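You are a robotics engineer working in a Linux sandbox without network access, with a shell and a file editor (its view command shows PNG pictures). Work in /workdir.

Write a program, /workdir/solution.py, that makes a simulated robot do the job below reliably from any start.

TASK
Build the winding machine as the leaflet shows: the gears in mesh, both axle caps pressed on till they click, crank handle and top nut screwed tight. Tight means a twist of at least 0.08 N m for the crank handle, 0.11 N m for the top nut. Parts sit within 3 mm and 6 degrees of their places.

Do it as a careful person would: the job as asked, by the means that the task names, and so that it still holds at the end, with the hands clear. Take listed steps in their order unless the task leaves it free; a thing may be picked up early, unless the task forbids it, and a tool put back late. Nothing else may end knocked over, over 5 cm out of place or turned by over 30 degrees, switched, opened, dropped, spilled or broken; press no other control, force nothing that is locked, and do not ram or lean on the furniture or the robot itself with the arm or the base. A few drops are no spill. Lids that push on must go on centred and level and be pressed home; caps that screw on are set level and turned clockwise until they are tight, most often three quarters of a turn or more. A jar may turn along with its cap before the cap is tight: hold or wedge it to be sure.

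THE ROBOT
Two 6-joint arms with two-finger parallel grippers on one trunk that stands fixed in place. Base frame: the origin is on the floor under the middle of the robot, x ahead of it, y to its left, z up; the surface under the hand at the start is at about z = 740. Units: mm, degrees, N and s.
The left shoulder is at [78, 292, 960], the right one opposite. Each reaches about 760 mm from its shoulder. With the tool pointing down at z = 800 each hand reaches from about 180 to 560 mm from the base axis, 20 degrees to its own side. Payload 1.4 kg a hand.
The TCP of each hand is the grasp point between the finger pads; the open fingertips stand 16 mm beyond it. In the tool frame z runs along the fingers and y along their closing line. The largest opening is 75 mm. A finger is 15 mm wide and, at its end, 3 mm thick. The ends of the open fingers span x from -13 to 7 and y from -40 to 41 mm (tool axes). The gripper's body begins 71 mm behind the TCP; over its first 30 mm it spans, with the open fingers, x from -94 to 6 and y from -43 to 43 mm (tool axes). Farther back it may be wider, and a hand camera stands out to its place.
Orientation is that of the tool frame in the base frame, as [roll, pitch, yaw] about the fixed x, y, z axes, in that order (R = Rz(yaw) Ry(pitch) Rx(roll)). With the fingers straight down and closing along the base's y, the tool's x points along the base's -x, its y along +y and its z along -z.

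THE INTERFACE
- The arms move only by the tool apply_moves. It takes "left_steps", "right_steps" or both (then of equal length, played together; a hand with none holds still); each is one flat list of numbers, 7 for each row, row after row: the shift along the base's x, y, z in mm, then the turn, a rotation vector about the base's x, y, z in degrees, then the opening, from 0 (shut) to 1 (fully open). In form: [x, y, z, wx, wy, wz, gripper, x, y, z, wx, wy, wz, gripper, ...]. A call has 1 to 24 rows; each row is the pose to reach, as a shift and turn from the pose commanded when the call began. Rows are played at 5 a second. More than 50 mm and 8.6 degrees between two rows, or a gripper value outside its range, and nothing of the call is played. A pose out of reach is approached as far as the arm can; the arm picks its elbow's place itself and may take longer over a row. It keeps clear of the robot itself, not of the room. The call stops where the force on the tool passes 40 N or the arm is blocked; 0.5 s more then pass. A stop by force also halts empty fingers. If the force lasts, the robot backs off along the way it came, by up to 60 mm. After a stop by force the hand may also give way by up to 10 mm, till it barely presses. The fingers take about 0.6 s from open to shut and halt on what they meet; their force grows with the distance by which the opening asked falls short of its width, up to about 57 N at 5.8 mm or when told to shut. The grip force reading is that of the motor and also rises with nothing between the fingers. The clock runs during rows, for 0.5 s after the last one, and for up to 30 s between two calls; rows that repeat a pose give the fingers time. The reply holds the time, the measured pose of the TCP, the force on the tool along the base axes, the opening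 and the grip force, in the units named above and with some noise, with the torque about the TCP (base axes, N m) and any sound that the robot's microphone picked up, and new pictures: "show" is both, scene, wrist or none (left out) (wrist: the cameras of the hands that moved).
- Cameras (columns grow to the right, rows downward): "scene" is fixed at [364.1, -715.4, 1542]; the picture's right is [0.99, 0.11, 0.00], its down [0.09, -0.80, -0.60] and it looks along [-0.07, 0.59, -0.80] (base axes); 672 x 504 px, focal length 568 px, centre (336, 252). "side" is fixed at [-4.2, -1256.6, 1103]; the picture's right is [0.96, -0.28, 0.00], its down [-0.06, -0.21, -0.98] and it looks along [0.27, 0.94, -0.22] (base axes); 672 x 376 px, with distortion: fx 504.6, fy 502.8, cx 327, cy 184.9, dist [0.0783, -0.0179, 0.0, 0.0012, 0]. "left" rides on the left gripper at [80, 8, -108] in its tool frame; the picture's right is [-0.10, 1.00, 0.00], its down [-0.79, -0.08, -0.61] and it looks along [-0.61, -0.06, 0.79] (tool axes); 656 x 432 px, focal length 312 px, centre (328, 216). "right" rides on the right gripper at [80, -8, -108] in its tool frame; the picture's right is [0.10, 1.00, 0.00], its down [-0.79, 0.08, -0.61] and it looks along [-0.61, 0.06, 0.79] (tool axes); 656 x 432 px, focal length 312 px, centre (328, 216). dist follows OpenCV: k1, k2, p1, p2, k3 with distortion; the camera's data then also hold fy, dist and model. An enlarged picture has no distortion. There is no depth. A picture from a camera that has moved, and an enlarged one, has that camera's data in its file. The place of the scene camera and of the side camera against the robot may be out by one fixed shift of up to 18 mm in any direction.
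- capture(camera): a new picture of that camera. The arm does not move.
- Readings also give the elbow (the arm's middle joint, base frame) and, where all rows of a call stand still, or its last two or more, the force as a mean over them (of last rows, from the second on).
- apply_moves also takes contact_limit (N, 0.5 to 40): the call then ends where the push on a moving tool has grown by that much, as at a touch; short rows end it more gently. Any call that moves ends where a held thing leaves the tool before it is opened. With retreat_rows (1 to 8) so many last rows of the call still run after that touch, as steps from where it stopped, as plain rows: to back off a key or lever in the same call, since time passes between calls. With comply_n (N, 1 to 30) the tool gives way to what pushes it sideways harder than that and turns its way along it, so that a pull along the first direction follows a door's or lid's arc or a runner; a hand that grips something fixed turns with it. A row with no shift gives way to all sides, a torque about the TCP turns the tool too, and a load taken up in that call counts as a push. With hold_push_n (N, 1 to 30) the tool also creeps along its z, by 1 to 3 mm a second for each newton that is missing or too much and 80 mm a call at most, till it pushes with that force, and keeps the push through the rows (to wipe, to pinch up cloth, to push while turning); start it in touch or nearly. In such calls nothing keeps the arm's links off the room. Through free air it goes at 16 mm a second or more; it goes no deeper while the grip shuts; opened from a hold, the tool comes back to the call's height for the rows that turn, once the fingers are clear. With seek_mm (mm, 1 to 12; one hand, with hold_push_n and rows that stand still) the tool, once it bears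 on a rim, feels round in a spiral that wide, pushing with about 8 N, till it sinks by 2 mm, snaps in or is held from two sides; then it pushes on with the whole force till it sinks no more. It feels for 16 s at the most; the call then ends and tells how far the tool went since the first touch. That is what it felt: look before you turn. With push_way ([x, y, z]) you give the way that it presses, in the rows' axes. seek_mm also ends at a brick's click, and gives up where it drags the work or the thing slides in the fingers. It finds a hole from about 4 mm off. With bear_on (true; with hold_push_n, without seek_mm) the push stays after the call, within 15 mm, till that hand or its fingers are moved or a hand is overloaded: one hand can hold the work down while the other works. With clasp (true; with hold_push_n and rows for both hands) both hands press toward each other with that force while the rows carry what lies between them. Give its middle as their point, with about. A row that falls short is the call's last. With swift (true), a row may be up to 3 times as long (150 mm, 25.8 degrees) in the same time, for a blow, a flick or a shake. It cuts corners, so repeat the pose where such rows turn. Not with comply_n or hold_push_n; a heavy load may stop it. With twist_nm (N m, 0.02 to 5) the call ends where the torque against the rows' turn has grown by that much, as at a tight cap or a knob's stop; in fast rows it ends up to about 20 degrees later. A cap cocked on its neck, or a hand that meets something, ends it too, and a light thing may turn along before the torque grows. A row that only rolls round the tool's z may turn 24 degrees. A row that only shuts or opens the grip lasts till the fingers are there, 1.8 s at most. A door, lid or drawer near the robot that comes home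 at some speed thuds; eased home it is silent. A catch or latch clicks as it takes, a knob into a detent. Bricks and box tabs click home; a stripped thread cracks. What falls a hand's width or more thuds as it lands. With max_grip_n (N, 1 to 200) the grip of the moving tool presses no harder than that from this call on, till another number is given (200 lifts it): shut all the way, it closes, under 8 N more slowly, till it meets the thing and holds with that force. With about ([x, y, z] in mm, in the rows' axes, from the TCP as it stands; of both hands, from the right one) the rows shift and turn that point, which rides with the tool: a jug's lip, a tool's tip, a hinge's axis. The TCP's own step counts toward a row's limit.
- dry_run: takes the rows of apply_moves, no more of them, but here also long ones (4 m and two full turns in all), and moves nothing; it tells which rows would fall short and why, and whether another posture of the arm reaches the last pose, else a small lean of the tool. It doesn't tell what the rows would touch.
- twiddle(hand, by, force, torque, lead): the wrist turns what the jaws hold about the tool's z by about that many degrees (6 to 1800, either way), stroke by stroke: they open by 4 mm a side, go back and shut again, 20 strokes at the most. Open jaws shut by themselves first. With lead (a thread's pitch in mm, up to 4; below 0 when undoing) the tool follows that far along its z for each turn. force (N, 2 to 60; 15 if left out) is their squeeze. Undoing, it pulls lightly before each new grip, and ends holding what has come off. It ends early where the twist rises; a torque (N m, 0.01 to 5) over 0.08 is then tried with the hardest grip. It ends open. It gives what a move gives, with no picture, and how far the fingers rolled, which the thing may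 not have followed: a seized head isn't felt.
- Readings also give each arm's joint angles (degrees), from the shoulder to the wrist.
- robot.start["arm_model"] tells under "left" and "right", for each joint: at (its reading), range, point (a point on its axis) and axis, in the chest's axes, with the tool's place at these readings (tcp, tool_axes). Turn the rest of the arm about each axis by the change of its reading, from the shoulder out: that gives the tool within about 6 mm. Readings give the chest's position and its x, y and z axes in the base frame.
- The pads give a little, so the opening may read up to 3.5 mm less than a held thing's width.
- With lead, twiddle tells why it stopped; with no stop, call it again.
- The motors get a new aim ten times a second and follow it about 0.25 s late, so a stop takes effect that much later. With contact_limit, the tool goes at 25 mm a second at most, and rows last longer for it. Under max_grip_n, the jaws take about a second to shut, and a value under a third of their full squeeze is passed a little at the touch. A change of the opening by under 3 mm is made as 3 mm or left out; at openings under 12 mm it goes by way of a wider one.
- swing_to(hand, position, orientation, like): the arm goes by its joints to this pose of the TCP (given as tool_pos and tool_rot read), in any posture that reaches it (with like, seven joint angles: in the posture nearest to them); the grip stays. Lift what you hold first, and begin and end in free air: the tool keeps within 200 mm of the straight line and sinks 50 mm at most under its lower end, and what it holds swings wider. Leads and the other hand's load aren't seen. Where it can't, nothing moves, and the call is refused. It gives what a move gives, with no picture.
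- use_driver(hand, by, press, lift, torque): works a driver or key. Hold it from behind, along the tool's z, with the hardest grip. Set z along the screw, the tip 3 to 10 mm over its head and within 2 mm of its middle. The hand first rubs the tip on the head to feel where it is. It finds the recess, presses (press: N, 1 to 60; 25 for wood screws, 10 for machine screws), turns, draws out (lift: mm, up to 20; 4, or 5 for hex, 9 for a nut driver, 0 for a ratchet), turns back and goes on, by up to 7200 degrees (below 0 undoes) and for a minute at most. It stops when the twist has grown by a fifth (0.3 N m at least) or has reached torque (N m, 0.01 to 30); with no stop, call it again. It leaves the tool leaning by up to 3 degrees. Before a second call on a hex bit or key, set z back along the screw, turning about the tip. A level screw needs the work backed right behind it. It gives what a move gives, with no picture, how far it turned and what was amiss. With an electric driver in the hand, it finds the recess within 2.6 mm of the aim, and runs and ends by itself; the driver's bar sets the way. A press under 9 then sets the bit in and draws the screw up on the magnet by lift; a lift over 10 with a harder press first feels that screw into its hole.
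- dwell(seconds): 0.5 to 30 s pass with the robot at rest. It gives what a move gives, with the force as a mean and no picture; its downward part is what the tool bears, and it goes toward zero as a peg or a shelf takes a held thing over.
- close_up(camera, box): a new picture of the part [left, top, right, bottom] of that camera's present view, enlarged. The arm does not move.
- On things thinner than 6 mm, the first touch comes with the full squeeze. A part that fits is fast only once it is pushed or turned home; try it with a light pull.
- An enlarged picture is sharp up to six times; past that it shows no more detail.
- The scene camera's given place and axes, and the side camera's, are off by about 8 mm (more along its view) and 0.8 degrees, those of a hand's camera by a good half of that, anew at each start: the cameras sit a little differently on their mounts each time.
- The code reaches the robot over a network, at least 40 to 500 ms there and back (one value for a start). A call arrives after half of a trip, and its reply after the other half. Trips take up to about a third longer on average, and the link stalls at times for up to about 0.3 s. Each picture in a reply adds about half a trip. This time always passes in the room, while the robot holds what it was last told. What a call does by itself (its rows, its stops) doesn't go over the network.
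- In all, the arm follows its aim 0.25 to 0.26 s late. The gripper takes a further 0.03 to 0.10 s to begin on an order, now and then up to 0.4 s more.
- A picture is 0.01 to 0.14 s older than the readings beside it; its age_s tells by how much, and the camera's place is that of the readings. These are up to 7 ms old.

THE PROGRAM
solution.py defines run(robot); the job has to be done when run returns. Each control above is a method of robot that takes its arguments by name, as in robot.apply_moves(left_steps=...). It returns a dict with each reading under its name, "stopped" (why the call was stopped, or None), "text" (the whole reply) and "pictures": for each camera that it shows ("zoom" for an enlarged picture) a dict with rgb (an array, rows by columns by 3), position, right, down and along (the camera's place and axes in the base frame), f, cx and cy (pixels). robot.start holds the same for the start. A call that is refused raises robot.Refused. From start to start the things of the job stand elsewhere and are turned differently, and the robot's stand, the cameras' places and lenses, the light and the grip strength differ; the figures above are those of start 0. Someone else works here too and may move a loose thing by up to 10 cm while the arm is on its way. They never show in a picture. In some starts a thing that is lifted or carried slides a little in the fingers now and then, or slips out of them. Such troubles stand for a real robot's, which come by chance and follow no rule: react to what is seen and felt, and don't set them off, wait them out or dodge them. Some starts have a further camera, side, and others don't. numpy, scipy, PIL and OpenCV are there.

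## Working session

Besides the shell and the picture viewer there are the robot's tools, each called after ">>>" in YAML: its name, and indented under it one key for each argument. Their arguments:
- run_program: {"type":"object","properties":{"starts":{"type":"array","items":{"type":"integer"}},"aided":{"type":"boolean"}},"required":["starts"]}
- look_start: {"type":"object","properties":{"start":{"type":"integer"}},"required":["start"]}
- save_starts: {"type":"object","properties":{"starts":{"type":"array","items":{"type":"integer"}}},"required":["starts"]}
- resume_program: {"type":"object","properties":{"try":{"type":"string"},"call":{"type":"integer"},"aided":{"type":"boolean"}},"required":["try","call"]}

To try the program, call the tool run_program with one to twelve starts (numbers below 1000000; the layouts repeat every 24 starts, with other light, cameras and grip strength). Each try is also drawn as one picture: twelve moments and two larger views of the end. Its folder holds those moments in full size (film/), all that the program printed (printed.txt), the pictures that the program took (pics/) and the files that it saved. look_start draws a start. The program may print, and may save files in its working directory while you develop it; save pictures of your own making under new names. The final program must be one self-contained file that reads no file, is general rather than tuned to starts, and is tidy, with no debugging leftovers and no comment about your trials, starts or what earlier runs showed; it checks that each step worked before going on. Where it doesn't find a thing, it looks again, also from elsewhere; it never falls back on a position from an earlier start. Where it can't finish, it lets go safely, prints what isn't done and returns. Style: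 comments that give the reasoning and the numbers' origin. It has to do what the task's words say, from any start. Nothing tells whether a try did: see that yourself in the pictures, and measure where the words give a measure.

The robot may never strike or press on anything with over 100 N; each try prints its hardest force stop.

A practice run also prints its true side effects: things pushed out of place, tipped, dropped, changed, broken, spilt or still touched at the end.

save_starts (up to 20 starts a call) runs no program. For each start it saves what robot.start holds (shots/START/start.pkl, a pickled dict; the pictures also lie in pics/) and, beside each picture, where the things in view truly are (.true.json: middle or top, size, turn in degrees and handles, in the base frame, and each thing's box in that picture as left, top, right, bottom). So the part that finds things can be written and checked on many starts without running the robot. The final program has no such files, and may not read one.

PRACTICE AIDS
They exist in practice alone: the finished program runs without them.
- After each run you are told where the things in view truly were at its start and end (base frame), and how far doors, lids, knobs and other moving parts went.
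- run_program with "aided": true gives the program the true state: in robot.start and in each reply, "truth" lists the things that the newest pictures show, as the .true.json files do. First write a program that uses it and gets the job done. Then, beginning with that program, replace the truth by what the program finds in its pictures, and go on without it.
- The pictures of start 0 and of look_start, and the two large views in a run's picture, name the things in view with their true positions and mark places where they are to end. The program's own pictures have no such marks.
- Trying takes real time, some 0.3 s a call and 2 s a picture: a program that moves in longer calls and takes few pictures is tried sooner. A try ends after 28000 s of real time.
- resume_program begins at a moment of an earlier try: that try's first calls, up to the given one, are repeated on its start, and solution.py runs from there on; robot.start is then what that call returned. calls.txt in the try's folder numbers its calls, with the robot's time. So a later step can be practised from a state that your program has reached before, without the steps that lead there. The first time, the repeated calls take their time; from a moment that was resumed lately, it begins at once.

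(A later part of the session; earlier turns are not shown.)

```bash
cd /workdir; sed -n 561,1075p final.py
```

```text
    def equate(self, twin):
        """Takes in that another thing's pose, found apart from this one's, is the same."""
        J, floor = self.slopes(self.mid) - twin.slopes(self.mid), spread(0.5, 0.1)
        self.belief.learn(J, J @ self.belief.P @ J.T + floor, gap6(twin.pose, self.pose, self.shape.mid), floor)

    def loosen(self, cov):
        self.belief.P[self.at, self.at] += cov

    def seen_from(self, camera):
        """Its pose in the camera's frame, that pose's slopes and its covariance. The added floor is what
        edges can't tell: above all its distance, which follows from an outline that is 0.13 mm in doubt."""
        mid, T = self.mid, inv(camera.pose) @ self.pose
        J = np.kron(np.eye(2), camera.pose[:3, :3].T) @ (self.slopes(mid) - camera.slopes(mid))
        sight = apply(T, self.shape.mid)
        floor = spread(0.08, 0.08 + 3 / self.shape.radius)
        floor[:3, :3] += np.outer(sight, sight) * (0.002 + 0.13 / self.shape.radius) ** 2
        return T, J, J @ self.belief.P @ J.T + floor


# ---------------------------------------------------------------- moving one arm

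# A joint trails its command by [1, load, direction, direction * |load|] . weights (degrees; load in N m).
# These are the weights that friction usually gives, and how far each move's end may teach them to differ.
LAG = np.c_[np.zeros((6, 2)), [0.58, 0.42, 0.67, 1.0, 0.98, 1.0], [0, 0.14, 0.1, 0, 0, 0]]
LAG_RANGE = np.array([0.4, 0.25, 0.45, 0.15])
# Behind its motor a joint bends (degrees per N m) and has play (degrees to each side).
BENDING = np.array([0, 0.09, 0.16, 0.7, 0.8, 0])
PLAY = np.array([0.16, 0.08, 0.08, 0.08, 0.08, 0.08])
WANDER = np.array([0.06, 0.07, 0.07, 0.09, 0.09, 0.09])  # what this model leaves unexplained, degrees
STIFFNESS = np.radians([80, 80, 80, 10, 10, 10])  # N m per degree between command and joint
PAD = np.array([0, 0, 9.0])  # the point between the pads that takes a part, 6.5 mm from the fingertips


class Stopped(Trouble):
    """The robot ended a move by itself."""


def gravity_torques(hand, q):
    """N m on each joint from upper arm, forearm, wrist and hand, taken as 0.5, 0.7, 0.35 and 0.9 kg."""
    T, points, axes = links(hand, q)
    centres = np.array([(points[1] + points[2]) / 2, (points[2] + points[3]) / 2, points[4], apply(T, [-44, 0, -105])])
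    kg = np.array([0.5, 0.7, 0.35, 0.9])
    return np.array([-0.00981 * kg[n:] @ np.cross(centres[n:] - p, UP) @ a
                     for n, p, a in zip((0, 0, 1, 2, 3, 3), points, axes)])


def camera_pose(data):
    u, _, v = np.linalg.svd(np.array([data["right"], data["down"], data["along"]]).T)
    return pose(data["position"], u @ v)


class Arm:
    def __init__(self, robot, hand, belief):
        self.robot, self.hand, self.belief = robot, hand, belief
        # Errors: six joint offsets, bendings, plays and wanders, and the shoulder's place.
        self.errors = np.r_[np.zeros(6), BENDING, PLAY, np.zeros(9)]
        self.at = belief.enrol(self, np.r_[0.7, 1.2, 1.2, 2.5, 2, 2, 0.4 * BENDING, 0.4 * PLAY, WANDER, 0, 0, 0])
        self.way, self.q, self.clicked, self.pushing, self.watching = np.zeros(6), None, False, 0.0, False
        self.failed = []  # how the tool was turned in those of its grasps that led to trouble in this step
        # Over the table the TCP is read right to some millimetres, which ties the shoulder to the joints' errors.
        usual = tool([380, 250 * SIDE[hand], 850])
        undo = -jacobian(hand, ik(hand, usual), usual[:3, 3])[:3] @ self.error_terms(ik(hand, usual))
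        self.errors[24:] = undo @ self.errors[:24]
        belief.transform(slice(self.at.stop - 3, self.at.stop), undo @ np.eye(len(belief.P))[self.at][:24],
                         np.eye(3) * 5 ** 2)
        self.fingers = Thing(belief, "fingers", Fingers())
        self.fingers.put(pose(), spread(0, 0), self)
        self.note(robot.start)
        self.aim, self.opening, self.synced, self.held = fk(hand, self.q), 1.0, False, None
        self.mount = inv(self.reading(robot.start)) @ camera_pose(robot.start["pictures"][hand])
        self.camera = Thing(belief, "camera", Fingers())
        self.camera.put(self.mount, spread(4, 0.5), self)
        self.lag = LAG.copy()
        self.lag_cov = np.tile(np.diag([0.1, 0.05, 0.15, 0.04]) ** 2, (6, 1, 1))
        self.kick = np.full((6, 2), 1.5)

    # -- where it is

    def reading(self, reply):
        R = Rotation.from_euler("xyz", reply[self.hand + "_tool_rot"], degrees=True).as_matrix()
        return pose(reply[self.hand + "_tool_pos"], R)

    def note(self, reply):
        """Takes the joint angles from a reply, sharpened by the tool's position, which has finer digits."""
        q, T = np.delete(reply[self.hand + "_joint angles"], 2), self.reading(reply)
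        J = jacobian(self.hand, q, T[:3, 3]) / np.array([0.1] * 3 + [0.05] * 3)[:, None]
        miss = gap6(T, fk(self.hand, q)) / np.array([0.1] * 3 + [0.05] * 3)
        self.arrive(q + np.linalg.solve(J.T @ J + np.eye(6) / 0.05 ** 2, J.T @ miss))
        self.fingers.shape.gap = self.gap = reply[self.hand + "_finger_gap"]
        sounds = [line for line in reply["text"].splitlines() if "heard" in line]
        self.clicked |= any("snap" in line or "click" in line for line in sounds)
        self.reply = reply

    def arrive(self, q):
        """The wander of the joints is forgotten over some 25 degrees of travel."""
        moved = np.zeros(6) if self.q is None else q - self.q
        self.q, self.way = q, np.clip(self.way + moved / PLAY * (np.abs(moved) > 0.05), -1, 1)
        keep = np.exp(-np.linalg.norm(moved) / 25)
        at = slice(self.at.start + 18, self.at.start + 24)
        self.errors[18:24] *= keep
        self.belief.transform(at, keep * np.eye(len(self.belief.P))[at], np.diag((1 - keep ** 2) * WANDER ** 2))
        self.correct(0)

    def error_terms(self, q):
        return np.hstack([np.eye(6), np.diag(gravity_torques(self.hand, q)), np.diag(-self.way), np.eye(6)])

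    def true_pose(self, q):
        return pose(self.errors[24:]) @ fk(self.hand, q + self.error_terms(q) @ self.errors[:24])

    def joints_for(self, T):
        q = true = ik(self.hand, pose(-self.errors[24:]) @ T)
        for _ in range(2):
            q = true - self.error_terms(q) @ self.errors[:24]
        return q

    def solve(self, Ts):
        """The same for a stack of poses, with the arm taken to sag as it does now."""
        return ik(self.hand, pose(-self.errors[24:]) @ Ts) - self.error_terms(self.q) @ self.errors[:24]

    def correct(self, step):
        self.errors = self.errors + step
        self.pose = self.true_pose(self.q)

    def slopes(self, point):
        J, terms = np.zeros((6, len(self.belief.P))), self.error_terms(self.q)
        J[:, self.at] = np.c_[jacobian(self.hand, self.q + terms @ self.errors[:24], point) @ terms, np.eye(6, 3)]
        return J

    # -- commands

    def send(self, commands, opening=None, **options):
        """Plays joint commands, a row each; steps too long for a row are split."""
        self.opening = self.opening if opening is None else float(np.clip(opening, 0, 1))
        poses = [self.aim]
        for q in commands:
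            T, last = fk(self.hand, np.clip(q, LOW - [0, 0, 5, 0, 0, 0], HIGH)), poses[-1]
            step = gap6(T, last)
            n = int(max(np.linalg.norm(step[:3]) / 48, np.linalg.norm(step[3:]) / 8.3)) + 1
            poses += [between(last, T, (i + 1) / n) for i in range(n)]
        for i in range(1, len(poses), 24):
            rows = [float(x) for T in poses[i:i + 24] for x in (*gap6(T, self.aim), self.opening)]
            reply = self.robot.apply_moves(**{self.hand + "_steps": rows}, **options)
            self.aim = poses[i:i + 24][-1]
            self.heed(reply)

    def heed(self, reply):
        self.note(reply)
        if reply["stopped"]:
            self.sync()
            raise Stopped(f"the {self.hand} arm was {reply['stopped'].split(';')[0]}")

    def sync(self, q=None):
        """Rows count from the commanded pose, which a stop or the robot's own pressing leaves some 15 mm in
        doubt. Only swing_to sets it outright; a swing to where the arm is doesn't move it."""
        self.aim = fk(self.hand, self.command(np.clip(self.q if q is None else q, LOW + 2, HIGH - 2)))
        self.synced, self.pushing = False, 0.0
        with contextlib.suppress(self.robot.Refused):
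            self.note(self.robot.swing_to(
                hand=self.hand, position=self.aim[:3, 3].tolist(),
                orientation=Rotation.from_matrix(self.aim[:3, :3]).as_euler("xyz", degrees=True).tolist()))
            self.synced = True

    def lag_terms(self, q, direction):
        load = gravity_torques(self.hand, q)
        return np.c_[np.ones(6), load, direction + 0 * load, direction * np.abs(load)]

    def command(self, q, direction=0.0):
        """The command that holds the joints at q: mid-way in their friction, or just pulling them along."""
        return q + (self.lag_terms(q, direction) * self.lag).sum(1)

    def follow(self, path, free=True, extra=0.0, relax=True, **options):
        """Takes the joints along the path, a row for each point, leading each by its friction."""
        direction, run, commands, last = np.zeros(6), np.zeros(6), [], self.q
        for q in path:
            direction = np.clip(direction + (q - last) / 0.15, -1, 1)
            run = np.where(run * (q - last) < 0, 0, run) + q - last
            commands.append(self.command(q, direction) + extra)
            last = q
        self.send(commands + commands[-1:] + [self.command(last) + extra] * relax, **options)
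        short = np.linalg.norm(gap6(fk(self.hand, last), fk(self.hand, self.q)) * [1, 1, 1, 3, 3, 3])
        if short > 25:
            self.sync()
            raise Stopped(f"the {self.hand} arm fell {short:.0f} mm short")
        if free and self.synced:
            for j, terms in enumerate(self.lag_terms(last, direction)):
                if abs(run[j]) > 0.8:
                    C = self.lag_cov[j] + np.diag([0.02, 0.003, 0.02, 0.003]) ** 2
                    gain = C @ terms / (terms @ C @ terms + 0.16 ** 2)
                    # An unnoticed touch must not pass for friction, hence the limits.
                    miss = np.clip(last[j] - self.q[j], -0.6, 0.6)
                    self.lag[j] = np.clip(self.lag[j] + gain * miss, LAG[j] - LAG_RANGE, LAG[j] + LAG_RANGE)
                    self.lag_cov[j] = C - np.outer(gain, terms @ C)

    @staticmethod
    def eased(steps):
        """Shares of a way for about this many full steps, with a slow start and a slower end."""
        n = int(np.ceil(1.4 * steps)) + 2
        return np.sin(np.pi / 2 * np.arange(1, n + 1) / n) ** 2

    def travel(self, q, pace):
        """Straight in joint space; pace is in mm a row."""
        step = gap6(fk(self.hand, q), fk(self.hand, self.q))
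        steps = max(np.linalg.norm(step[:3]), 5.5 * np.linalg.norm(step[3:])) / pace
        self.follow([self.q + t * (q - self.q) for t in self.eased(steps)])

    def line(self, T, pace=12.0, about=(0, 0, 0), **how):
        """Takes a point of the tool frame along a straight line."""
        A, B = self.pose @ pose(about), T @ pose(about)
        step = gap6(B, A)
        steps = max(np.linalg.norm(step[:3]), 3 * np.linalg.norm(step[3:])) / pace
        poses = [between(A, B, t) @ inv(pose(about)) for t in self.eased(steps)]
        self.follow([self.joints_for(P) for P in poses], **how)

    def rise(self, mm, pace=8.0):
        """Straight up, or as far as the arm reaches."""
        heights = np.linspace(0, mm, int(mm / 5) + 2)
        reached = np.cumprod(leeway(self.solve(np.array([raised(self.pose, z) for z in heights[1:]]))) > -3)
        self.line(raised(self.pose, heights[reached.sum()]), pace, PAD, free=False)

    def dipped(self, T, mm, point=(0, 0, 0)):
        """T after the shoulder alone has lowered this point of the tool by mm."""
        q = self.joints_for(T)
        q[1] -= mm / jacobian(self.hand, q, apply(T, point))[2, 1]
        return self.true_pose(q)

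    def dip(self, mm, point=(0, 0, 0), tolerance=1.0):
        """Lowers by the shoulder alone. The other joints stay stuck in their friction, so the aim holds."""
        shoulder, lever = np.eye(6)[1], jacobian(self.hand, self.q, apply(self.pose, point))[2, 1]
        goal, lead = self.q[1] - mm / lever, 0.0
        for _ in range(3):
            step = goal - self.q[1]
            if step * np.sign(mm) * -lever < tolerance:
                break
            path = [self.q + t * step * shoulder for t in self.eased(abs(step * lever) / 2.5)]
            self.follow(path, False, lead * shoulder)
            lead += 0.6 * (goal - self.q[1])

    def trim(self, T, point=(0, 0, 0), tolerance=0.3, rolling=False):
        """Brings a point of the tool onto the arc along which the shoulder will take it to its place in T.
        A stuck joint jumps 0.4 degrees once it breaks loose, so the light wrist joints are given kicks of
        one row instead: beyond about 1.5 times their friction they move 0.45 degrees per degree more."""
        joints = [3, 4, 5] if rolling else [3, 4]
        for _ in range(6):
            miss, J = gap6(T, self.pose, point), jacobian(self.hand, self.q, apply(self.pose, point))
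            rows = [0, 1, 2, 5] if rolling else [0, 1, 2]
            A = J[np.ix_(rows, joints + [1])]
            want = np.linalg.solve(A.T @ A + 0.02 * np.eye(len(rows)), A.T @ miss[rows])[:-1]
            off = np.abs(want) * np.maximum(np.linalg.norm(J[:3, joints], axis=0), 0.7)
            if np.linalg.norm(off) < tolerance:
                break
            if np.abs(want).max() > 4:
                raise Trouble(f"the {self.hand} arm is far off its aim")
            if np.abs(want).max() > 0.8:
                self.follow([self.q + np.eye(6)[joints].T @ want * t for t in (0.5, 0.8, 1)])
                continue
            active = [(j, w) for j, w, o in zip(joints, want, off) if o > 0.55 * tolerance]
            before, rest = self.q, self.command(self.q)
            friction, kick = self.command(self.q, 1.0) - rest, np.zeros(6)
            for j, w in active:
                kick[j] = np.sign(w) * (self.kick[j, int(w > 0)] * friction[j] + 0.85 * abs(w) / 0.45)
            self.send([rest, rest + kick, rest])
            for j, w in active:
                short = 0.85 * abs(w) - np.sign(w) * (self.q[j] - before[j])
                side = j, int(w > 0)
                self.kick[side] = np.clip(self.kick[side] + np.clip(0.6 * short / friction[j], -0.15, 0.15), 1.2, 1.8)

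    def grip(self, gap, newtons=200.0):
        """A row that does nothing else lasts until the fingers have arrived."""
        self.opening = float(np.clip(gap / 75, 0, 1))
        self.heed(self.robot.apply_moves(**{self.hand + "_steps": [0.0] * 6 + [self.opening]}, max_grip_n=newtons))

    def loosen(self, square_degrees):
        """Contact bends the arm behind its motors by an amount that no reading shows."""
        at = slice(self.at.start + 18, self.at.start + 24)
        self.belief.P[at, at] += square_degrees * np.diag([0.5, 0.5, 0.7, 1, 1, 1]) ** 2

    def pull(self, T, point):
        """The level force at a point of the tool that has bent the two soft wrist joints away from the pose T.
        Their friction, worth up to 2 N, comes on top of it."""
        levers = np.degrees(jacobian(self.hand, self.q, apply(self.pose, point))[:2, 3:5]) / 1000
        return np.r_[np.linalg.lstsq(levers.T, (STIFFNESS * (self.q - self.joints_for(T)))[3:5], rcond=0.2)[0], 0]

    def push(self, q, point, newtons):
        """Presses down at a point of the tool, which at the joint angles q just bears on the work. Each joint
        is led by what that force would bend it, so that the point neither slides nor tips. Beyond 11 degrees
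        of lead the robot takes the arm for blocked, so its own pressing adds the rest. sync has to follow."""
        torque = -np.degrees(jacobian(self.hand, q, apply(fk(self.hand, q), point))[2]) / 1000
        lead = torque * (1 / STIFFNESS + BENDING)
        hold, led = self.command(q, np.clip(torque / 0.05, -1, 1)), min(newtons, 8.8 / np.abs(lead).max())
        if led > self.pushing:
            self.send([hold + lead * n for n in np.r_[np.linspace(self.pushing, led, 5)[1:], led]])
            self.pushing = led
        if newtons > led + 2:
            self.note(self.robot.apply_moves(**{self.hand + "_steps": ([0.0] * 6 + [self.opening]) * 10},
                                             hold_push_n=min(newtons + 4, 30), push_way=[0, 0, -1]))

    def rub(self, point, newtons, roll):
        """Bears with 2 N on a point of the tool while the wrist wipes it to and fro in all directions with
        a force too small to shift the base, and rolls by up to these degrees. A part on its opening's rim slips in."""
        q = self.q
        levers = np.degrees(jacobian(self.hand, q, apply(self.pose, point))[:3]) / 1000
        # Periods (in rows) that share no measure, so that the wipes take all directions in turn.
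        waves = np.sin(2 * np.pi * np.arange(46)[:, None] / [7, 9.7, 15])
        wipes = np.c_[0 * waves, newtons * waves[:, :2] @ levers[:2, 3:5], roll * STIFFNESS[5] * waves[:, 2]]
        bearing = -2.0 * levers[2]
        self.send([self.command(q, np.clip(np.r_[bearing[:3], wipe[3:]] / 0.05, -1, 1))
                   + (bearing + wipe) * (1 / STIFFNESS + BENDING) for wipe in wipes])
        self.send([self.command(self.q)])

    def turn(self, axis, G, start, end, **how):
        """Takes the grasp G round the z axis of a pose, some 8 degrees a row, with a soft start and end."""
        shares = np.cumsum([0.4] + [1] * int(abs(end - start) / 8) + [0.4])
        self.follow([self.joints_for(axis @ spin(start + (end - start) * s / shares[-1]) @ G) for s in shares], **how)

    def picture(self, box=(0, 0, 656, 432)):
        data = self.robot.close_up(camera=self.hand, box=[float(x) for x in box])["pictures"]["zoom"]
        self.arrive((self.q + ik(self.hand, camera_pose(data) @ inv(self.mount))) / 2)
        return Picture(data)


# ---------------------------------------------------------------- the kit, measured in enlarged pictures


def teeth(count, root, pitch):
    """A module 3 gear's outline, a tooth on its x axis; root and pitch are half a tooth's width there."""
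    r = 1.5 * count
    flank = [(np.sqrt((r - 3.75) ** 2 - root ** 2), root), (r - 1, pitch), (r + 1.2, 1.75), (r + 3, 0.75)]
    tooth = np.array([(x, -y) for x, y in flank] + flank[::-1])
    return np.vstack([tooth @ rot([0, 0, 360 * i / count])[:2, :2].T for i in range(count)])


def hub(radius, foot, top):
    return Lathe([(radius, foot), (radius, top - 1), (radius - 1, top)])


def bore(top):
    return Lathe([(4.2, 0), (4.2, top)], hole=True, smooth=[0])


DECK = 21.0
TALL_X, IDLER_X, LARGE_X, SOCKET_X = -46.0, -3.5, 75.0, -120.0
CRANK = 38.0  # from the large gear's axis to its brass insert


def axle(x, shoulder, top):
    return Lathe(np.array([(11, 0), (11, 2), (4, 2), (4, shoulder), (3, shoulder), (3, top - 0.8), (2.2, top)])
                 + [0, DECK], at=(x, 0))


BASE = Shape(Prism(rect(290, 130), 0.8, DECK), Prism(rect(8.6, 14.6), 0, DECK, (SOCKET_X, 0), True, [1], False),
             axle(TALL_X, 120, 129.5), axle(IDLER_X, 24, 33.5), axle(LARGE_X, 24, 33.5), period=360)
BOARD = Prism(rect(220, 280), 0, 6, posts=False)
RIGHT_BOARD = Shape(BOARD, Prism(rect(27, 27), 6, 18, (80, -30), rims=[1]), period=360)
LEFT_BOARD = Shape(BOARD, Prism(rect(30, 30), 6, 21, (-60, 60), rims=[1]), period=360)
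HOLDER = pose([-60, 60, 7]) @ spin(90)  # where the yarn guide stands on the left board
SLABS = {BASE: DECK, RIGHT_BOARD: 6.0, LEFT_BOARD: 6.0}  # what parts may rest on, and how thick it is
LARGE = Shape(Prism(teeth(36, 2.8, 2.36), 0, 10, posts=False), hub(14, 10, 22), bore(22),
              Lathe([(5.5, 9), (5.5, 10.1)], at=(CRANK, 0), smooth=[0]), period=10)
IDLER = Shape(Prism(teeth(16, 2.14, 2.35), 0, 10, posts=False), hub(12, 10, 22), bore(22), period=22.5)
SPINDLE = Shape(Prism(teeth(12, 1.93, 2.32), 0, 10, posts=False), hub(13.5, 10, 40.3),
                Prism(rect(17.7, 17.7), 40.3, 67.7), bore(68), period=90)
PLATE = Shape(Lathe([(45, 0.6), (45, 5.5), (19.35, 5.8), (19.35, 15.5)]),
              Prism(rect(18.7, 18.7), 0.6, 15.5, hole=True, posts=False), period=90)
CORE = Shape(Lathe([(18.4, 0.3), (19.7, 1.2), (15.45, 57.9), (13.85, 59.7)], smooth=[0]),
             Lathe([(4.95, 50), (4.95, 59.7)], hole=True, smooth=[0]),
             Prism(rect(20.5, 20.5), 0.3, 1.5, hole=True, rims=[], posts=False),
             Prism(rect(18.35, 18.35), 1.5, 14, hole=True, rims=[0], posts=False))
CAP = Shape(Lathe([(8.5, 0), (9, 1), (9, 11.35), (7.56, 13.4)], smooth=[1, 2]),
            Lathe([(3.2, 0), (3.2, 9)], hole=True, smooth=[1]))
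NUT = Shape(Lathe([(11.15, 0.2), (12.75, 1.85), (12.75, 14.1), (11.7, 16.3)], smooth=[2]),
            Lathe([(3.1, 0.2), (3.1, 12)], hole=True, smooth=[1]))
HANDLE = Shape(Lathe([(1.9, 0), (2.4, 0.6), (2.4, 8), (8.3, 8), (8.4, 14), (10.45, 30), (10.45, 51.2), (8, 57),
                      (0.3, 60)], smooth=[1, 4, 5, 6, 8]))
GUIDE = Shape(Bar(8, 14, 0, 17, 0.5), Bar(14, 17.9, 15, 89, 2), Eyelet(98.2, 8.75, 1.5), period=180)

KIT = {"base": BASE, "right board": RIGHT_BOARD, "left board": LEFT_BOARD, "spindle gear": SPINDLE, "idler gear": IDLER,
       "large gear": LARGE, "first cap": CAP, "second cap": CAP, "yarn plate": PLATE, "winding core": CORE,
       "top nut": NUT, "crank handle": HANDLE, "yarn guide": GUIDE}

# Where the fingers may take a part: how low on its axis their tips go, its width there, and the tool's
# yaws that meet flats (none for a round place).
GRIPS = {LARGE: [(12.3, 28, ())], IDLER: [(12.3, 24, ())], SPINDLE: [(55, 17.7, (0, 90, 180, 270)), (18, 27, ())],
         PLATE: [(7.9, 38.7, ())], CORE: [(40, 33, ()), (24, 35, ())], CAP: [(2.6, 18, ())],
         NUT: [(3, 25.5, ())], HANDLE: [(36, 20.6, ()), (28, 20.6, ())],
         GUIDE: [(70, 14, (90, 270)), (74, 20.5, (0, 180))]}
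# The same for a hand that passes a part on and has to leave its top free, with the height of the pads.
HOLDS = {IDLER: [(2, 53, ())], SPINDLE: [(24, 27, ())], CORE: [(14, 37.5, ())], CAP: [(3.5, 18, ())],
         NUT: [(4, 25.5, ())], HANDLE: [(20, 17.8, ())], GUIDE: [(32, 18, (0, 180)), (32, 14, (90, 270))]}
# Further holds near the ends, good enough to fetch a lying part out of a tight spot.
ENDS = {HANDLE: [(10, 16.7, ()), (48, 20.9, ())], CORE: [(48, 32.4, ())]}


# ---------------------------------------------------------------- room for the hand, grasps and ways

YAWS = np.arange(0, 360, 10)
OPEN = 14.0  # the fingers open this much wider than the part
EYE = np.array([80.0, 0, -108])  # the camera's place on the hand
LEVERS = np.array([9, 8, 6, 4, 3, 2])  # mm by which a degree of each joint moves the hand, at the most
TAKING = (0, 18, 35)  # the heights over its grasp at which the hand halts on its way to a part
# What dry_run refuses: a box round the robot's platform (middle, half sizes), and a radius round shoulders and mast.
PLATFORM, POST = np.array([[0, 0, 820], [182, 458, 38]]), 80.0
EDGE = PLATFORM[1, 0]  # the platform overhangs the table up to here


def off_platform(P):
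    return (np.abs(P - PLATFORM[0]) - PLATFORM[1]).max(-1)


def approach(T, mm):
    """Where the hand is this high on its way to take a part: straight over it, or, by the platform, on a slope
    that comes from the front as far as the fingers still pass the part on both sides."""
    closing, T = T[..., :3, 1], T.copy()
    slope = np.array([1.5, 0, 1]) - closing * (closing @ [1.5, 0, 1])[..., None]
    T[..., :3, 3] += mm * np.where(T[..., :1, 3] < EDGE + 18, slope / np.maximum(slope[..., 2:], 0.3), UP)
    return T


def hand_corners(gap):
    y = gap / 2
    P = [(6, y, 15.5), (-5, y, 15.5), (6, y + 3, 15.5), (-5, y + 3, 15.5), (-16, y + 4, 1.6), (-42, y + 9, -21),
         (-68, y + 17, -39), (7, y + 9, -21), (-95, y + 22, -50), (7, y + 22, -50), (-95, 50, -85), (7, 50, -85),
         (-75, 30, -200), (-15, 30, -200), (45, 12, -113), (87, 16, -100), (104, 16, -117), (99, 16, -105),
         (87, 16, -134)]
    return np.vstack([P, np.array(P) * [1, -1, 1]])


class Scene:
    """What the hand and its load have to keep clear of, as far as it is known now."""

    def __init__(self, things, leaflet, skip=()):
        things = [t for t in things if t.known and t not in skip and not isinstance(t.parent, Arm)]
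        self.slabs = [(inv(t.pose), t.shape.hi[:2] + 2, SLABS[t.shape]) for t in things if t.shape in SLABS]
        skins = [(t, t.shape.skin()) for t in things]
        self.points = np.vstack([apply(t.pose, P[P[:, 2] > SLABS.get(t.shape, -2) + 1]) for t, P in skins]
                                + [np.zeros((1, 3))])
        self.leaflet = leaflet

    def ground(self, P):
        z = np.full(P.shape[:-1], TABLE)
        for back, half, height in self.slabs:
            z[np.all(np.abs(apply(back, P)[..., :2]) < half, -1)] = TABLE + height
        return z

    def headroom(self, Ts, gap):
        """How far each pose keeps the hand over table, boards and base, and off the leaflet and the robot."""
        P = np.einsum("nij,kj->nki", Ts[:, :3, :3], hand_corners(gap)) + Ts[:, None, :3, 3]
        x, y, z = P[..., 0], P[..., 1], P[..., 2]
        robot = np.minimum(off_platform(P), np.hypot(x - 60, np.abs(y) - 300) - POST)
        robot = np.minimum(robot, np.hypot(x, y) - POST)
        free = np.minimum(z - self.ground(P), robot)
        if self.leaflet is not None:
            P = apply(inv(self.leaflet), P)
            free = np.minimum(free, np.clip(np.abs(P[..., 1]) - 230, 0, 80) - P[..., 0] - 8)
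        return free.min(1)

    def lifted(self, Ts, gap, most):
        """The poses raised, by this much at the most, where the fingertips would come too near the table."""
        Ts = Ts.copy()
        Ts[:, 2, 3] += np.clip(2.5 - self.headroom(Ts, gap), 0, most)
        return Ts

    def blinds(self, T, point):
        """Whether something stands within 8 mm of the line from the hand's camera to the point."""
        eye = apply(T, EYE)
        P, ray = self.points - eye, unit(point - eye)
        along = np.clip(P @ ray, 0, np.linalg.norm(point - eye) - 25)
        return np.linalg.norm(P - along[:, None] * ray, axis=1).min() < 8

    def distance(self, T, gap, load=None):
        """From the nearest thing; load is (shape, pose in the hand) and counts as its enclosing cylinder."""
        P = self.points
        P = P[(np.abs(P[:, :2] - T[:2, 3]).max(1) < 190) & (P[:, 2] > T[2, 3] - (60 if load is None else 130))]
        P = apply(inv(T), P)
        free = hand_distance(P, gap).min(initial=40.0)
        if load is not None:
            shape, local = load
            P, low = apply(inv(local), P), apply(T @ local, shape.corners[::5])
            out = np.c_[np.hypot(P[:, 0], P[:, 1]) - shape.hi[:2].max(), np.abs(P[:, 2] - shape.mid[2]) - shape.mid[2]]
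            free = min(out.max(1).min(initial=free), (low[:, 2] - self.ground(low)).min(), off_platform(low).min())
        return free


def grasp(floor, yaw, lean):
    """The tool's pose in a part's frame, with the fingertips' lowest corner at this height."""
    slant = np.radians(min(abs(lean), 45))
    return tool([0, 0, floor + 6.5 * np.cos(slant) + 6 * np.sin(slant)], yaw, lean) @ pose(
        -PAD - UP * 2 * (abs(lean) > 40))


class Options:
    """Tool poses to choose from, each of which has to be in reach and clear at every one of the rises (mm
    upward). Costs count 'a little worse': tight room, joints near their ends, a twisted wrist."""

    def __init__(self, scene, arm, Ts, gap, rises=(0,), extra=0.0):
        self.scene, self.Ts, self.gap, self.costs, self.taking = scene, Ts, gap, {}, rises == TAKING
        self.levels = [(approach if self.taking else raised)(Ts, mm) for mm in rises]
        # An arm that has failed at this step is shunned a little, and the grasp that it used much more.
        for R in arm.failed * self.taking:
            extra = extra + 1 + 4 * np.exp(-2 * ((Ts[:, :3, :3] - R) ** 2).sum((1, 2)))
        room = np.min([scene.headroom(level, gap) for level in self.levels], 0)
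        low, high = arm.solve(self.levels[0]), arm.solve(self.levels[-1])
        joints = np.minimum(leeway(low), leeway(high))
        self.rough = (extra + (np.maximum(25 - joints, 0) / 10) ** 2 + (low[:, 5] / 90) ** 2
                      + np.maximum(3 - room, 0) + np.where((joints < 5) | (room < 1.5), np.inf, 0))

    def cost(self, i):
        """Adds what takes long to reckon: things that are near, or that hide the part to be taken."""
        if i not in self.costs:
            free = 40.0 if np.isfinite(self.rough[i]) else 0.0
            for level in self.levels:
                if free > 1.5:
                    free = min(free, self.scene.distance(level[i], self.gap))
            self.costs[i] = self.rough[i] + (max(10 - free, 0) / 4) ** 2 if free > 1.5 else np.inf
            if self.taking and free > 1.5:
                self.costs[i] += 12 * any(self.scene.blinds(level[i], apply(self.Ts[i], PAD)) for level in self.levels)
```

```bash
cd /workdir; sed -n 1076,1530p final.py
```

```text
        return self.costs[i]

    def worst(self, i, window):
        """Where the poses go round an axis in the steps of YAWS: the worst within these steps of the i-th."""
        return max(self.cost((i + k) % len(self.Ts)) for k in window)

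    def bound(self, window):
        return np.max([np.roll(self.rough, -k) for k in window], 0)

    def best(self, window=(0,), extra=0.0):
        """The least cost and its pose, or None."""
        extra = np.broadcast_to(extra, len(self.Ts))
        cost, i = cheapest(self.bound(window) + extra, lambda i: self.worst(i, window) + extra[i])
        return cost, None if i is None else self.Ts[i]


def cheapest(rough, cost, limit=np.inf):
    """The least cost under the limit and its index (or None), given a lower bound for each."""
    best = None
    for i in np.argsort(rough, axis=None):
        if rough.flat[i] >= limit:
            break
        if cost(i) < limit:
            limit, best = cost(i), i
    return limit, best


def skeleton(hand, q):
    """Points along the middle of the forearm, wrist and hand."""
    T, points, _ = links(hand, q)
    return np.vstack([np.linspace(points[2], points[3], 6), points[4],
                      apply(T, [(-44, 0, -135), (-70, 0, -70), (-15, 0, -70), (0, 0, 0), (80, 0, -115)])])


def apart(arm, q, other, q_other):
    """How far the arms keep from each other at these joint angles, taking each to be 100 mm thick."""
    return np.linalg.norm(skeleton(arm.hand, q)[:, None] - skeleton(other.hand, q_other), axis=2).min() - 100


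def find_way(scene, arm, other, goal, margin):
    """Joint angles to pass through on the way to goal: straight if that is clear, else over a higher pose.
    Near its ends the way may be as tight as they are; elsewhere it keeps the margin. None if there is none."""
    gap, load = arm.gap, arm.held and (arm.held.shape, arm.held.local)

    def room(q):
        T = arm.true_pose(q) if q is arm.q or q is goal else shift @ fk(arm.hand, q + bend)
        return min(scene.distance(T, gap, load), scene.headroom(T[None], gap)[0], apart(arm, q, other, other.q))

    def clear(a, b):
        n = int(np.linalg.norm((b - a) * LEVERS) / 12) + 2
        for t in sorted(np.linspace(0, 1, n)[1:-1], key=lambda t: abs(t - 0.5)):
            q = a + t * (b - a)
            want = min([margin] + [r - 3 + margin / 90 * np.linalg.norm((q - end) * LEVERS) for end, r in ends])
            if room(q) < want:
                return False
        return True

    shift, bend = pose(arm.errors[24:]), arm.error_terms(goal) @ arm.errors[:24]
    ends = [(q, room(q)) for q in (arm.q, goal)]
    if clear(arm.q, goal):
        return [goal]
    random = np.random.default_rng(0)

    def higher(q, mm):
        up = ik(arm.hand, raised(fk(arm.hand, q), mm))
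        return up if leeway(up) > 3 else q - [0, mm / 8, 0, 0, 0, 0]

    ways = [[higher((arm.q + goal) / 2, mm)] for mm in (40, 80, 130)]
    ways += [[higher(arm.q, mm), higher(goal, mm)] for mm in (30, 60, 100, 150, 200)]
    ways += [[higher(q, random.uniform(20, 200)) + random.normal(0, 8, 6) for q in (arm.q, goal)] for _ in range(60)]
    for way in ways:
        stops = [arm.q, *way, goal]
        if leeway(np.array(way)).min() > 3 and all(map(clear, stops, stops[1:])):
            return stops[1:]
    return None


def pinches(shape, G, width):
    """Whether this grasp meets the part with the pads alone, which give by about 1.5 mm each."""
    skin = apply(inv(G), shape.skin())
    return hand_distance(skin, width + OPEN).min() > 1.2 and hand_distance(skin, width).min() > -1.5


@functools.cache
def grasps(shape, grip, lean):
    """The grasps (in the part's frame) at this lean from its axis, one for each of YAWS, and which of them fit."""
    floor, width, flats = grip
    G = np.array([grasp(floor, yaw, lean) for yaw in YAWS])
    return G, pinches(shape, G[flats[0] // 10 if flats else 0], width) & np.isin(YAWS, flats or YAWS)


@functools.cache
def side_grips(shape, ends=False):
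    """For each of the part's HOLDS or ENDS, the grasps from all sides and from below that fit, and the width."""
    grips = []
    for height, width, flats in (ENDS if ends else HOLDS).get(shape, ()):
        G = np.array([[tool([0, 0, height], yaw, lean) @ pose(-PAD) for yaw in flats or YAWS]
                      for lean in range(30, 331, 10)])
        grips.append((np.vstack([row for row in G if pinches(shape, row[0], width)]), width))
    return grips


def lengthwise(shape):
    """Grasps of a round part by its two ends, and its length."""
    foot, top = shape.solids[0].z[[0, -1]]
    return np.array([spin(yaw) @ pose(UP * (foot + top) / 2, rot([side, 0, 0])) @ pose(-PAD)
                     for yaw in YAWS for side in (90, -90)]), top - foot


def opening(G, width):
    """How wide the fingers open for a grasp; more where they meet the part's axis at a slant."""
    return min(width + OPEN + 30 * abs(G[2, 1]), 75)


def askew(Ts):
    """Fingers that close along a slope reach the part one before the other, and one of them is low."""
    return (Ts[:, 2, 1] / 0.26) ** 2


def grasp_options(scene, arm, shape, T, grip, lean, rises):
    G, fits = grasps(shape, grip, lean)
    return Options(scene, arm, T @ G, grip[1] + OPEN, rises, np.where(fits, askew(T @ G), np.inf))


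# ---------------------------------------------------------------- following known things with the hands' cameras

FOUND = 0.42  # share of a shape's edges that a picture must show; fits in a wrong place stay near 0.25
Match = collections.namedtuple("Match", "score edges pose lesson")  # the pose is in the camera's frame


class Sight:
    def __init__(self, robot):
        self.robot, self.belief = robot, Belief()
        self.arms = {hand: Arm(robot, hand, self.belief) for hand in SIDE}
        self.things = {name: Thing(self.belief, name, shape) for name, shape in KIT.items()}
        self.base, self.leaflet, self.random = self.things["base"], None, np.random.default_rng(0)
        lens = robot.start["pictures"]["left"]
        self.focal, self.frame = lens["f"], np.array(lens["rgb"].shape[1::-1], float)

    def scene(self, *skip):
        return Scene(self.things.values(), self.leaflet, skip)

    def zoom(self, arm, points, margin=6.0):
        """A picture enlarged as far as it still shows these points with a margin in mm."""
        P = apply(inv(arm.camera.pose), points)
        P[:, 2] = np.maximum(P[:, 2], 30)
        u, border = self.frame / 2 + self.focal * P[:, :2] / P[:, 2:], margin * self.focal / P[:, 2].mean()
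        lo, hi = np.clip(u.min(0) - border, 0, self.frame), np.clip(u.max(0) + border, 0, self.frame)
        half = np.clip(((hi - lo) / self.frame).max(), 1 / 6, 1) * self.frame / 2
        mid = np.clip((lo + hi) / 2, half, self.frame - half)
        return arm.picture(np.clip(np.r_[mid - half, mid + half], 0, np.tile(self.frame, 2)))

    def hiders(self, arm, thing):
        """What may stand between this arm's camera and the thing, with poses in the camera's frame."""
        if thing is arm.fingers:
            return []
        back = inv(arm.camera.pose)
        others = [a.fingers for a in self.arms.values()] + [t for t in self.things.values() if t.known]
        # A board that is known a little too high would hide edges of what rests on it. The guide stands in one.
        boards = [o for o in others if SLABS.get(o.shape) == 6 and thing.shape is not GUIDE]
        under = [o for o in boards if np.all(np.abs(apply(inv(o.pose), thing.mid)[:2]) < o.shape.hi[:2])]
        return [(o.shape, back @ o.pose) for o in others if o is not thing and o not in under]

    def match(self, arm, pic, thing):
        """Fits the thing from where it is expected and, the more it is in doubt, from more places around."""
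        T0, J, S = thing.seen_from(arm.camera)
        shape, others = thing.shape, self.hiders(arm, thing)
        mid, axis = apply(T0, shape.mid), T0[:3, 2]
        level = np.eye(3) - np.outer(axis, axis) * (shape.period == 0)
        doubt = (np.sqrt(np.linalg.eigvalsh(S[:3, :3])[-1])
                 + np.radians(np.sqrt(np.linalg.eigvalsh(level @ S[3:, 3:] @ level)[-1])) * shape.radius * 0.6)
        random, root = np.random.default_rng(0), np.linalg.cholesky(S)
        starts = [T0] + [nudge(T0, root @ random.normal(size=6), mid) for _ in range(int(min(doubt / 1.2, 14)))]
        if shape.period and axis @ S[3:, 3:] @ axis > (shape.period / 5) ** 2:
            starts += [T0 @ spin(shape.period * share) for share in np.arange(-2, 4) / 6 if share]
        coarse = [mm for mm in (12, 7, 4, 2.5) if mm < max(2.6, 3.5 * doubt)]
        fits = sorted((fit(shape, T, pic, T0, S, others, coarse) for T in starts), key=lambda f: -f[1] * min(f[3], 40))
        T, score, C, count = max((fit(shape, f[0], pic, T0, S, others, (1.5, 0.8, 0.5)) for f in fits[:2]),
                                 key=lambda f: f[1] * min(f[3], 40))
        if thing is self.base:
            # Its long sides fit as well a little farther along; what stands on it does not.
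            score = min(score, 2 * self.fittings(arm, pic, thing, T) - 0.5)
        # Of a held part the fingers hide much, and it is sought only where it should be.
        enough = 22 if isinstance(thing.parent, Arm) else 40
        return Match(score * min(count / enough, 1), count, T, (J, S, gap6(T, T0, shape.mid), C))

    def fittings(self, arm, pic, slab, T):
        """The share that shows of the edges of what stands on a slab, at this pose in the camera's frame:
        about 0.75 if the pose is right and 0.3 if not. Gear teeth are left out, since they may have turned."""
        parts = [(t.shape, T @ t.local) for t in self.things.values() if t.parent is slab]
        hands = [(t.shape, inv(arm.camera.pose) @ t.pose) for a in self.arms.values() for t in (a.fingers, a.held) if t]
        hiders = [(slab.shape, T)] + hands + parts
        fits = [fit(shape, P, pic, P, spread(0.7, 0.2), [h for h in hiders if h[1] is not P], (1.5, 0.8))
                for shape, P in [(Shape(*slab.shape.solids[1:]), T.copy())] + parts if shape not in (LARGE, IDLER)]
        return np.average([f[1] for f in fits] + [0.5], weights=[min(f[3], 60) * f[1] for f in fits] + [5])

    def measure(self, arm, pic, thing, moved=None):
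        """Learns from the picture where the thing is, and tells whether it was there. With moved (a
        covariance) it also tries whether the thing has shifted by about that much since it was last seen."""
        def retry(loose, doubt):
            loose.loosen(doubt)
            again = self.match(arm, pic, thing)
            if again.score > max(found.score + 0.05 * (1 + (thing is self.base)), FOUND):
                return again
            loose.loosen(-doubt)
            return found

        found = self.match(arm, pic, thing)
        if moved is not None and not (thing is self.base and found.score > 0.75):
            found = retry(thing, moved)
        # Now and then an arm is some millimetres farther off than the filter thinks.
        if thing is self.base and found.score < 0.6:
            found = retry(arm, 0.6 ** 2)
        # A held part is sought only where it should be; seen edge-on, it shows few of its edges.
        seen = found.score > (0.33 if thing is arm.held else FOUND)
        if seen:
            self.belief.learn(*found.lesson)
            if thing.parent is None and thing.shape not in SLABS:
                self.settle(thing)
        return seen

    def settle(self, part):
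        """A loose part touches what it rests on, which tells its height better than its size in a picture."""
        P = apply(part.pose, np.vstack([part.shape.corners, [0, 0, 0]]))
        ground = self.scene(part).ground(P + 0.3 * (P - part.mid))
        low = P[P[:, 2].argmin()]
        if np.ptp(ground) == 0 and abs(ground[0] - low[2]) < 8:
            J = part.slopes(low)[2:3]
            prior = J @ self.belief.P @ J.T
            share = prior[0] / (prior[0] + 1.0 ** 2)
            self.belief.learn(J, prior, share * (ground[0] - low[2]), prior * (1 - share))

    def look(self, arm, thing, moved=None, points=None):
        margin = 6 + 2 * np.sqrt(thing.seen_from(arm.camera)[2][:2, :2].trace())
        pic = self.zoom(arm, apply(thing.pose, thing.shape.corners) if points is None else points, margin)
        return self.measure(arm, pic, thing, moved)


# ---------------------------------------------------------------- going, taking, fitting and letting go

SLID = spread((2.5, 1, 2.5), (3, 7, 4))  # how far a part may have slid in the fingers, in the tool's axes
SHOVED = spread((6, 6, 0.01), (0.01, 0.01, 3))  # how far the base may have been shifted unnoticed
NUDGED = spread((6, 6, 2), (5, 5, 10))  # the same for a loose part
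OVER_FINGERS = np.array([0, -0.28, 0.96])  # a camera's line of sight that passes well over the fingertips


def bite(part):
    """How far a foot has to sink to be past the chamfers; the guide's flat foot can also tip into its socket."""
    return 3.5 if part.shape is GUIDE else 1.6


class Lost(Trouble):
    """A thing is not where it was last seen."""

    def __init__(self, thing):
        super().__init__(f"the {thing.name} is not where it was")
        self.thing = thing


class Hands(Sight):
    carrier = None  # the gear that the present step's seat turns with
    last_grasp = None

    def other(self, arm):
        return self.arms["left" if arm.hand == "right" else "right"]

    def go(self, arm, T):
        if not arm.synced:
            arm.sync()
        arm.watching = False
        # Fast moves stray by up to 15 mm, so a tighter way is taken slowly.
        for margin, pace in ((22, 45), (9, 12)):
            way = find_way(self.scene(), arm, self.other(arm), arm.joints_for(T), margin)
            if way:
                for q in way:
                    arm.travel(q, pace)
                return
        raise Trouble(f"there is no clear way for the {arm.hand} arm")

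    def park(self, arm):
        rest = tool([270, 400 * SIDE[arm.hand], 970])
        if np.linalg.norm(arm.pose[:3, 3] - rest[:3, 3]) > 40:
            self.go(arm, rest)

    def view(self, arm, point, distance, yaw=None, lean=10, past=(), across=None, coming=()):
        """Goes where the camera has the point well over the fingertips, near this yaw and lean if it can.
        It looks past these things and across this direction, and keeps off the other arm's coming poses."""
        yaws, leans = (a.ravel() for a in np.meshgrid(YAWS[::2], np.arange(-10, 81, 15)))
        Ts = np.array([tool([0, 0, 0], *angles) for angles in zip(yaws, leans)])
        C = Ts @ arm.mount
        rays = C[:, :3, :3] @ OVER_FINGERS
        Ts[:, :3, 3] = point - C[:, :3, 3] - rays * distance
        yaw = heading(arm.pose[:3, 1]) - 90 if yaw is None else yaw
        scene = self.scene()
        extra = (wrap(yaws - yaw) / 25) ** 2 + ((leans - lean) / 12) ** 2 + np.maximum(40 - scene.headroom(Ts, 75), 0)
        # A line of sight that grazes the robot's platform leaves what lies just nearer hidden.
        extra += np.maximum(40 - off_platform(point - rays * np.arange(80, 200, 20)[:, None, None]).min(0), 0) / 2
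        other = self.other(arm)
        for busy in [other.q] + [other.solve(T) for T in coming]:
            extra += [0 if apart(arm, q, other, busy) > 35 else np.inf for q in arm.solve(Ts)]
        for thing in past:
            back = inv(thing.pose)
            extra += 30 * thing.shape.hides(apply(back, point - rays * distance), apply(back, point))
        if across is not None:
            extra += 30 * (rays @ unit(across)) ** 4
        best = Options(scene, arm, Ts, 75, (-15, 10), extra).best()[1]
        try:
            if best is not None:
                self.go(arm, best)
        except Trouble:
            return False
        return best is not None

    def watch(self, arm, point):
        """Has the other hand's camera join in each check, from another side: one camera tells depth poorly."""
        other = self.other(arm)
        past = [t for t in self.things.values() if t.known and t not in (arm.held, self.carrier, self.base)]
        hand = Thing(None, "hand", Fingers())
        hand.local, hand.shape.gap = pose(point + 20 * UP - arm.held.pose[:3, 3]) @ arm.pose, arm.gap
        across, coming = point - arm.camera.pose[:3, 3], [hand.local, raised(hand.local, -35)]
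        other.watching = self.view(other, point, 300, -70 * SIDE[other.hand], 25, past + [hand], across, coming)

    def see(self, arm, thing, moved, points=None):
        if not self.look(arm, thing, moved, points):
            raise Lost(thing)

    def base_around(self, near):
        """The base's axles and the edges around this point of it."""
        corners = apply(self.base.pose, BASE.corners)
        close = (np.linalg.norm((corners - near)[:, :2], axis=1) < 80) & (corners[:, 2] < near[2] + 30)
        return corners[close & (corners[:, 2] > TABLE + 10)]

    def see_base(self, arm, near):
        if not self.look(arm, self.base, SHOVED, self.base_around(near)):
            self.see(arm, self.base, SHOVED)

    # -- taking and letting go

    def take(self, arm, part, G, width):
        """Takes the part with this grasp, looking at it anew on the way down."""
        planned = part.pose @ G
        self.last_grasp = arm, planned[:3, :3]
        self.park(self.other(arm))
        arm.grip(opening(G, width) + 12)
        self.go(arm, approach(planned, 35))
        self.see(arm, part, NUDGED)
        if not part.shape.period:
            G = spin(twist(inv(part.pose) @ planned @ inv(G))) @ G
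        if np.abs(gap6(part.pose @ G, planned, PAD) * [1, 1, 1, 1, 1, 0.4]).max() > 6:
            return False
        arm.line(approach(part.pose @ G, 18), about=PAD)
        arm.grip(opening(G, width))
        self.see(arm, part, NUDGED)
        arm.line(arm.dipped(part.pose @ G, -3, PAD), pace=7, about=PAD)
        self.see(arm, part, NUDGED)
        arm.trim(part.pose @ G, PAD, 0.7)
        arm.dip(gap6(arm.pose, part.pose @ G, PAD)[2], PAD)
        self.clasp(arm, part, width)
        arm.rise(self.engaged(part) + 8, 5)
        self.lift(arm, 25)
        self.see(arm, part, SLID)
        return True

    def lift(self, arm, mm):
        """Raises the hand; one that is low by the robot's platform first comes out from under it."""
        P = apply(arm.pose, hand_corners(arm.gap))
        if arm.held:
            P = np.vstack([P, apply(arm.held.pose, arm.held.shape.corners)])
        out = EDGE + 8 - P[P[:, 2] < PLATFORM[0, 2], 0].min(initial=np.inf)
        if out > 0 and arm.pose[2, 3] < TABLE + 50:
            arm.line(pose([out, 0, 4]) @ arm.pose, 5, free=False)
        arm.rise(mm, 10)

    def engaged(self, part):
        """How deep the part's foot is on an axle or in a socket."""
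        P, foot = self.scene(part).points, part.pose[:3, 3]
        near = np.linalg.norm((P - foot)[:, :2], axis=1) < (20 if part.shape is GUIDE else 4.5)
        return P[near, 2].max(initial=foot[2]) - foot[2]

    def clasp(self, arm, part, width, newtons=45.0):
        before = arm.gap
        arm.grip(0, newtons)
        # The pads give by up to 3.5 mm.
        gap = arm.gap
        if not -4.5 < gap - width < 3:
            arm.grip(before)
            raise Trouble(f"the fingers closed to {gap:.0f} mm on the {part.name}")
        # Closing pads bring a part to their middle and lay its axis flat between them.
        local = inv(arm.pose) @ part.pose
        part.hand_to(arm, spread((0.7, 0.5, 0.6), (1.5, 2, 1.5)))
        pinch, flat = apply(local, part.shape.mid), np.zeros(3)
        if abs(local[1, 2]) < 0.8:
            pinch = pinch + local[:3, 2] * ((PAD - pinch) @ local[:3, 2])
            flat = rvec(tip_onto(local[:3, 2], local[:3, 2] * [1, 0, 1]))
        part.local, arm.held = nudge(local, np.r_[0, -pinch[1], 0, flat], pinch), part

    def let_go(self, arm, parent):
        part = arm.held
        arm.grip(arm.gap + OPEN + 2)
        part.hand_to(parent, spread(0.6, 1.5))
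        arm.held = None
        arm.loosen(0.25 ** 2)

    # -- fitting

    def fitted(self, arm, seat, period=0, near=None, guided=False):
        """The tool's pose that has the held part on the seat, turned as little as its fit allows. A part
        pivots easily between the pads, so once an axle guides it the hand need not lean after it."""
        local, now = arm.held.local, inv(seat) @ (arm.pose if near is None else near)
        if guided:
            upright = tip_onto(local[:3, 2] * [1, 0, 1], now[2, :3] * [1, 0, 1])
            local = nudge(local, np.r_[0, 0, 0, rvec(upright)], PAD)
        yaw = twist(now @ local)
        return seat @ spin(period * round(yaw / period) if period else yaw) @ inv(local)

    def offset(self, part, seat):
        """The part's foot in the seat's frame."""
        return (inv(seat) @ part.pose)[:3, 3]

    def check(self, arm, seat, touched=True):
        """Looks at the held part and at the base; contact may have bent the arm and rocked the base."""
        if touched:
            arm.loosen(0.2 ** 2)
            arm.held.loosen(spread(0.2, (0.5, 1.5, 0.7)))
            self.base.loosen(spread((0.25, 0.25, 0.01), (0.01, 0.01, 0.15)))
        if self.carrier:
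            self.carrier.loosen(spread(0.05, (0.2, 0.2, 0.3 + 1.5 * touched)))
        part, other, seen = arm.held, self.other(arm), False
        shown = self.look(arm, part, SLID)
        around = self.base_around(apply(seat, [0, 0, self.offset(part, seat)[2]]))
        if other.watching:
            # That camera has not moved, so its pictures hold the base still and show what the work does.
            pic = self.zoom(other, np.vstack([apply(part.pose, part.shape.corners), around]))
            seen = self.measure(other, pic, self.base) or self.look(other, self.base, SHOVED)
            if self.carrier:
                self.measure(other, pic, self.carrier)
            watched = self.measure(other, pic, part, SLID / 2 if shown else SLID)
            shown, seen = shown or watched, seen and watched
        if not shown:
            raise Lost(part)
        # One camera has to see both, since the two arms may differ by more than a fit allows.
        pic = self.zoom(arm, around, 8)
        if not (self.measure(arm, pic, self.base, None if seen else SHOVED) or seen):
            self.see(arm, self.base, SHOVED)
        if self.carrier:
            self.measure(arm, pic, self.carrier)

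    def sunk(self, part, seat, height):
        """Whether the part's foot has gone into the opening at this height over the seat."""
        x, y, z = self.offset(part, seat())
        if z < height - bite(part) and np.hypot(x, y) > 4:
            raise Trouble(f"the {part.name} has gone down beside its place")
        return z < height - bite(part)

    def enter(self, arm, seat, height, depth, period=0, near=None, guided=False):
```

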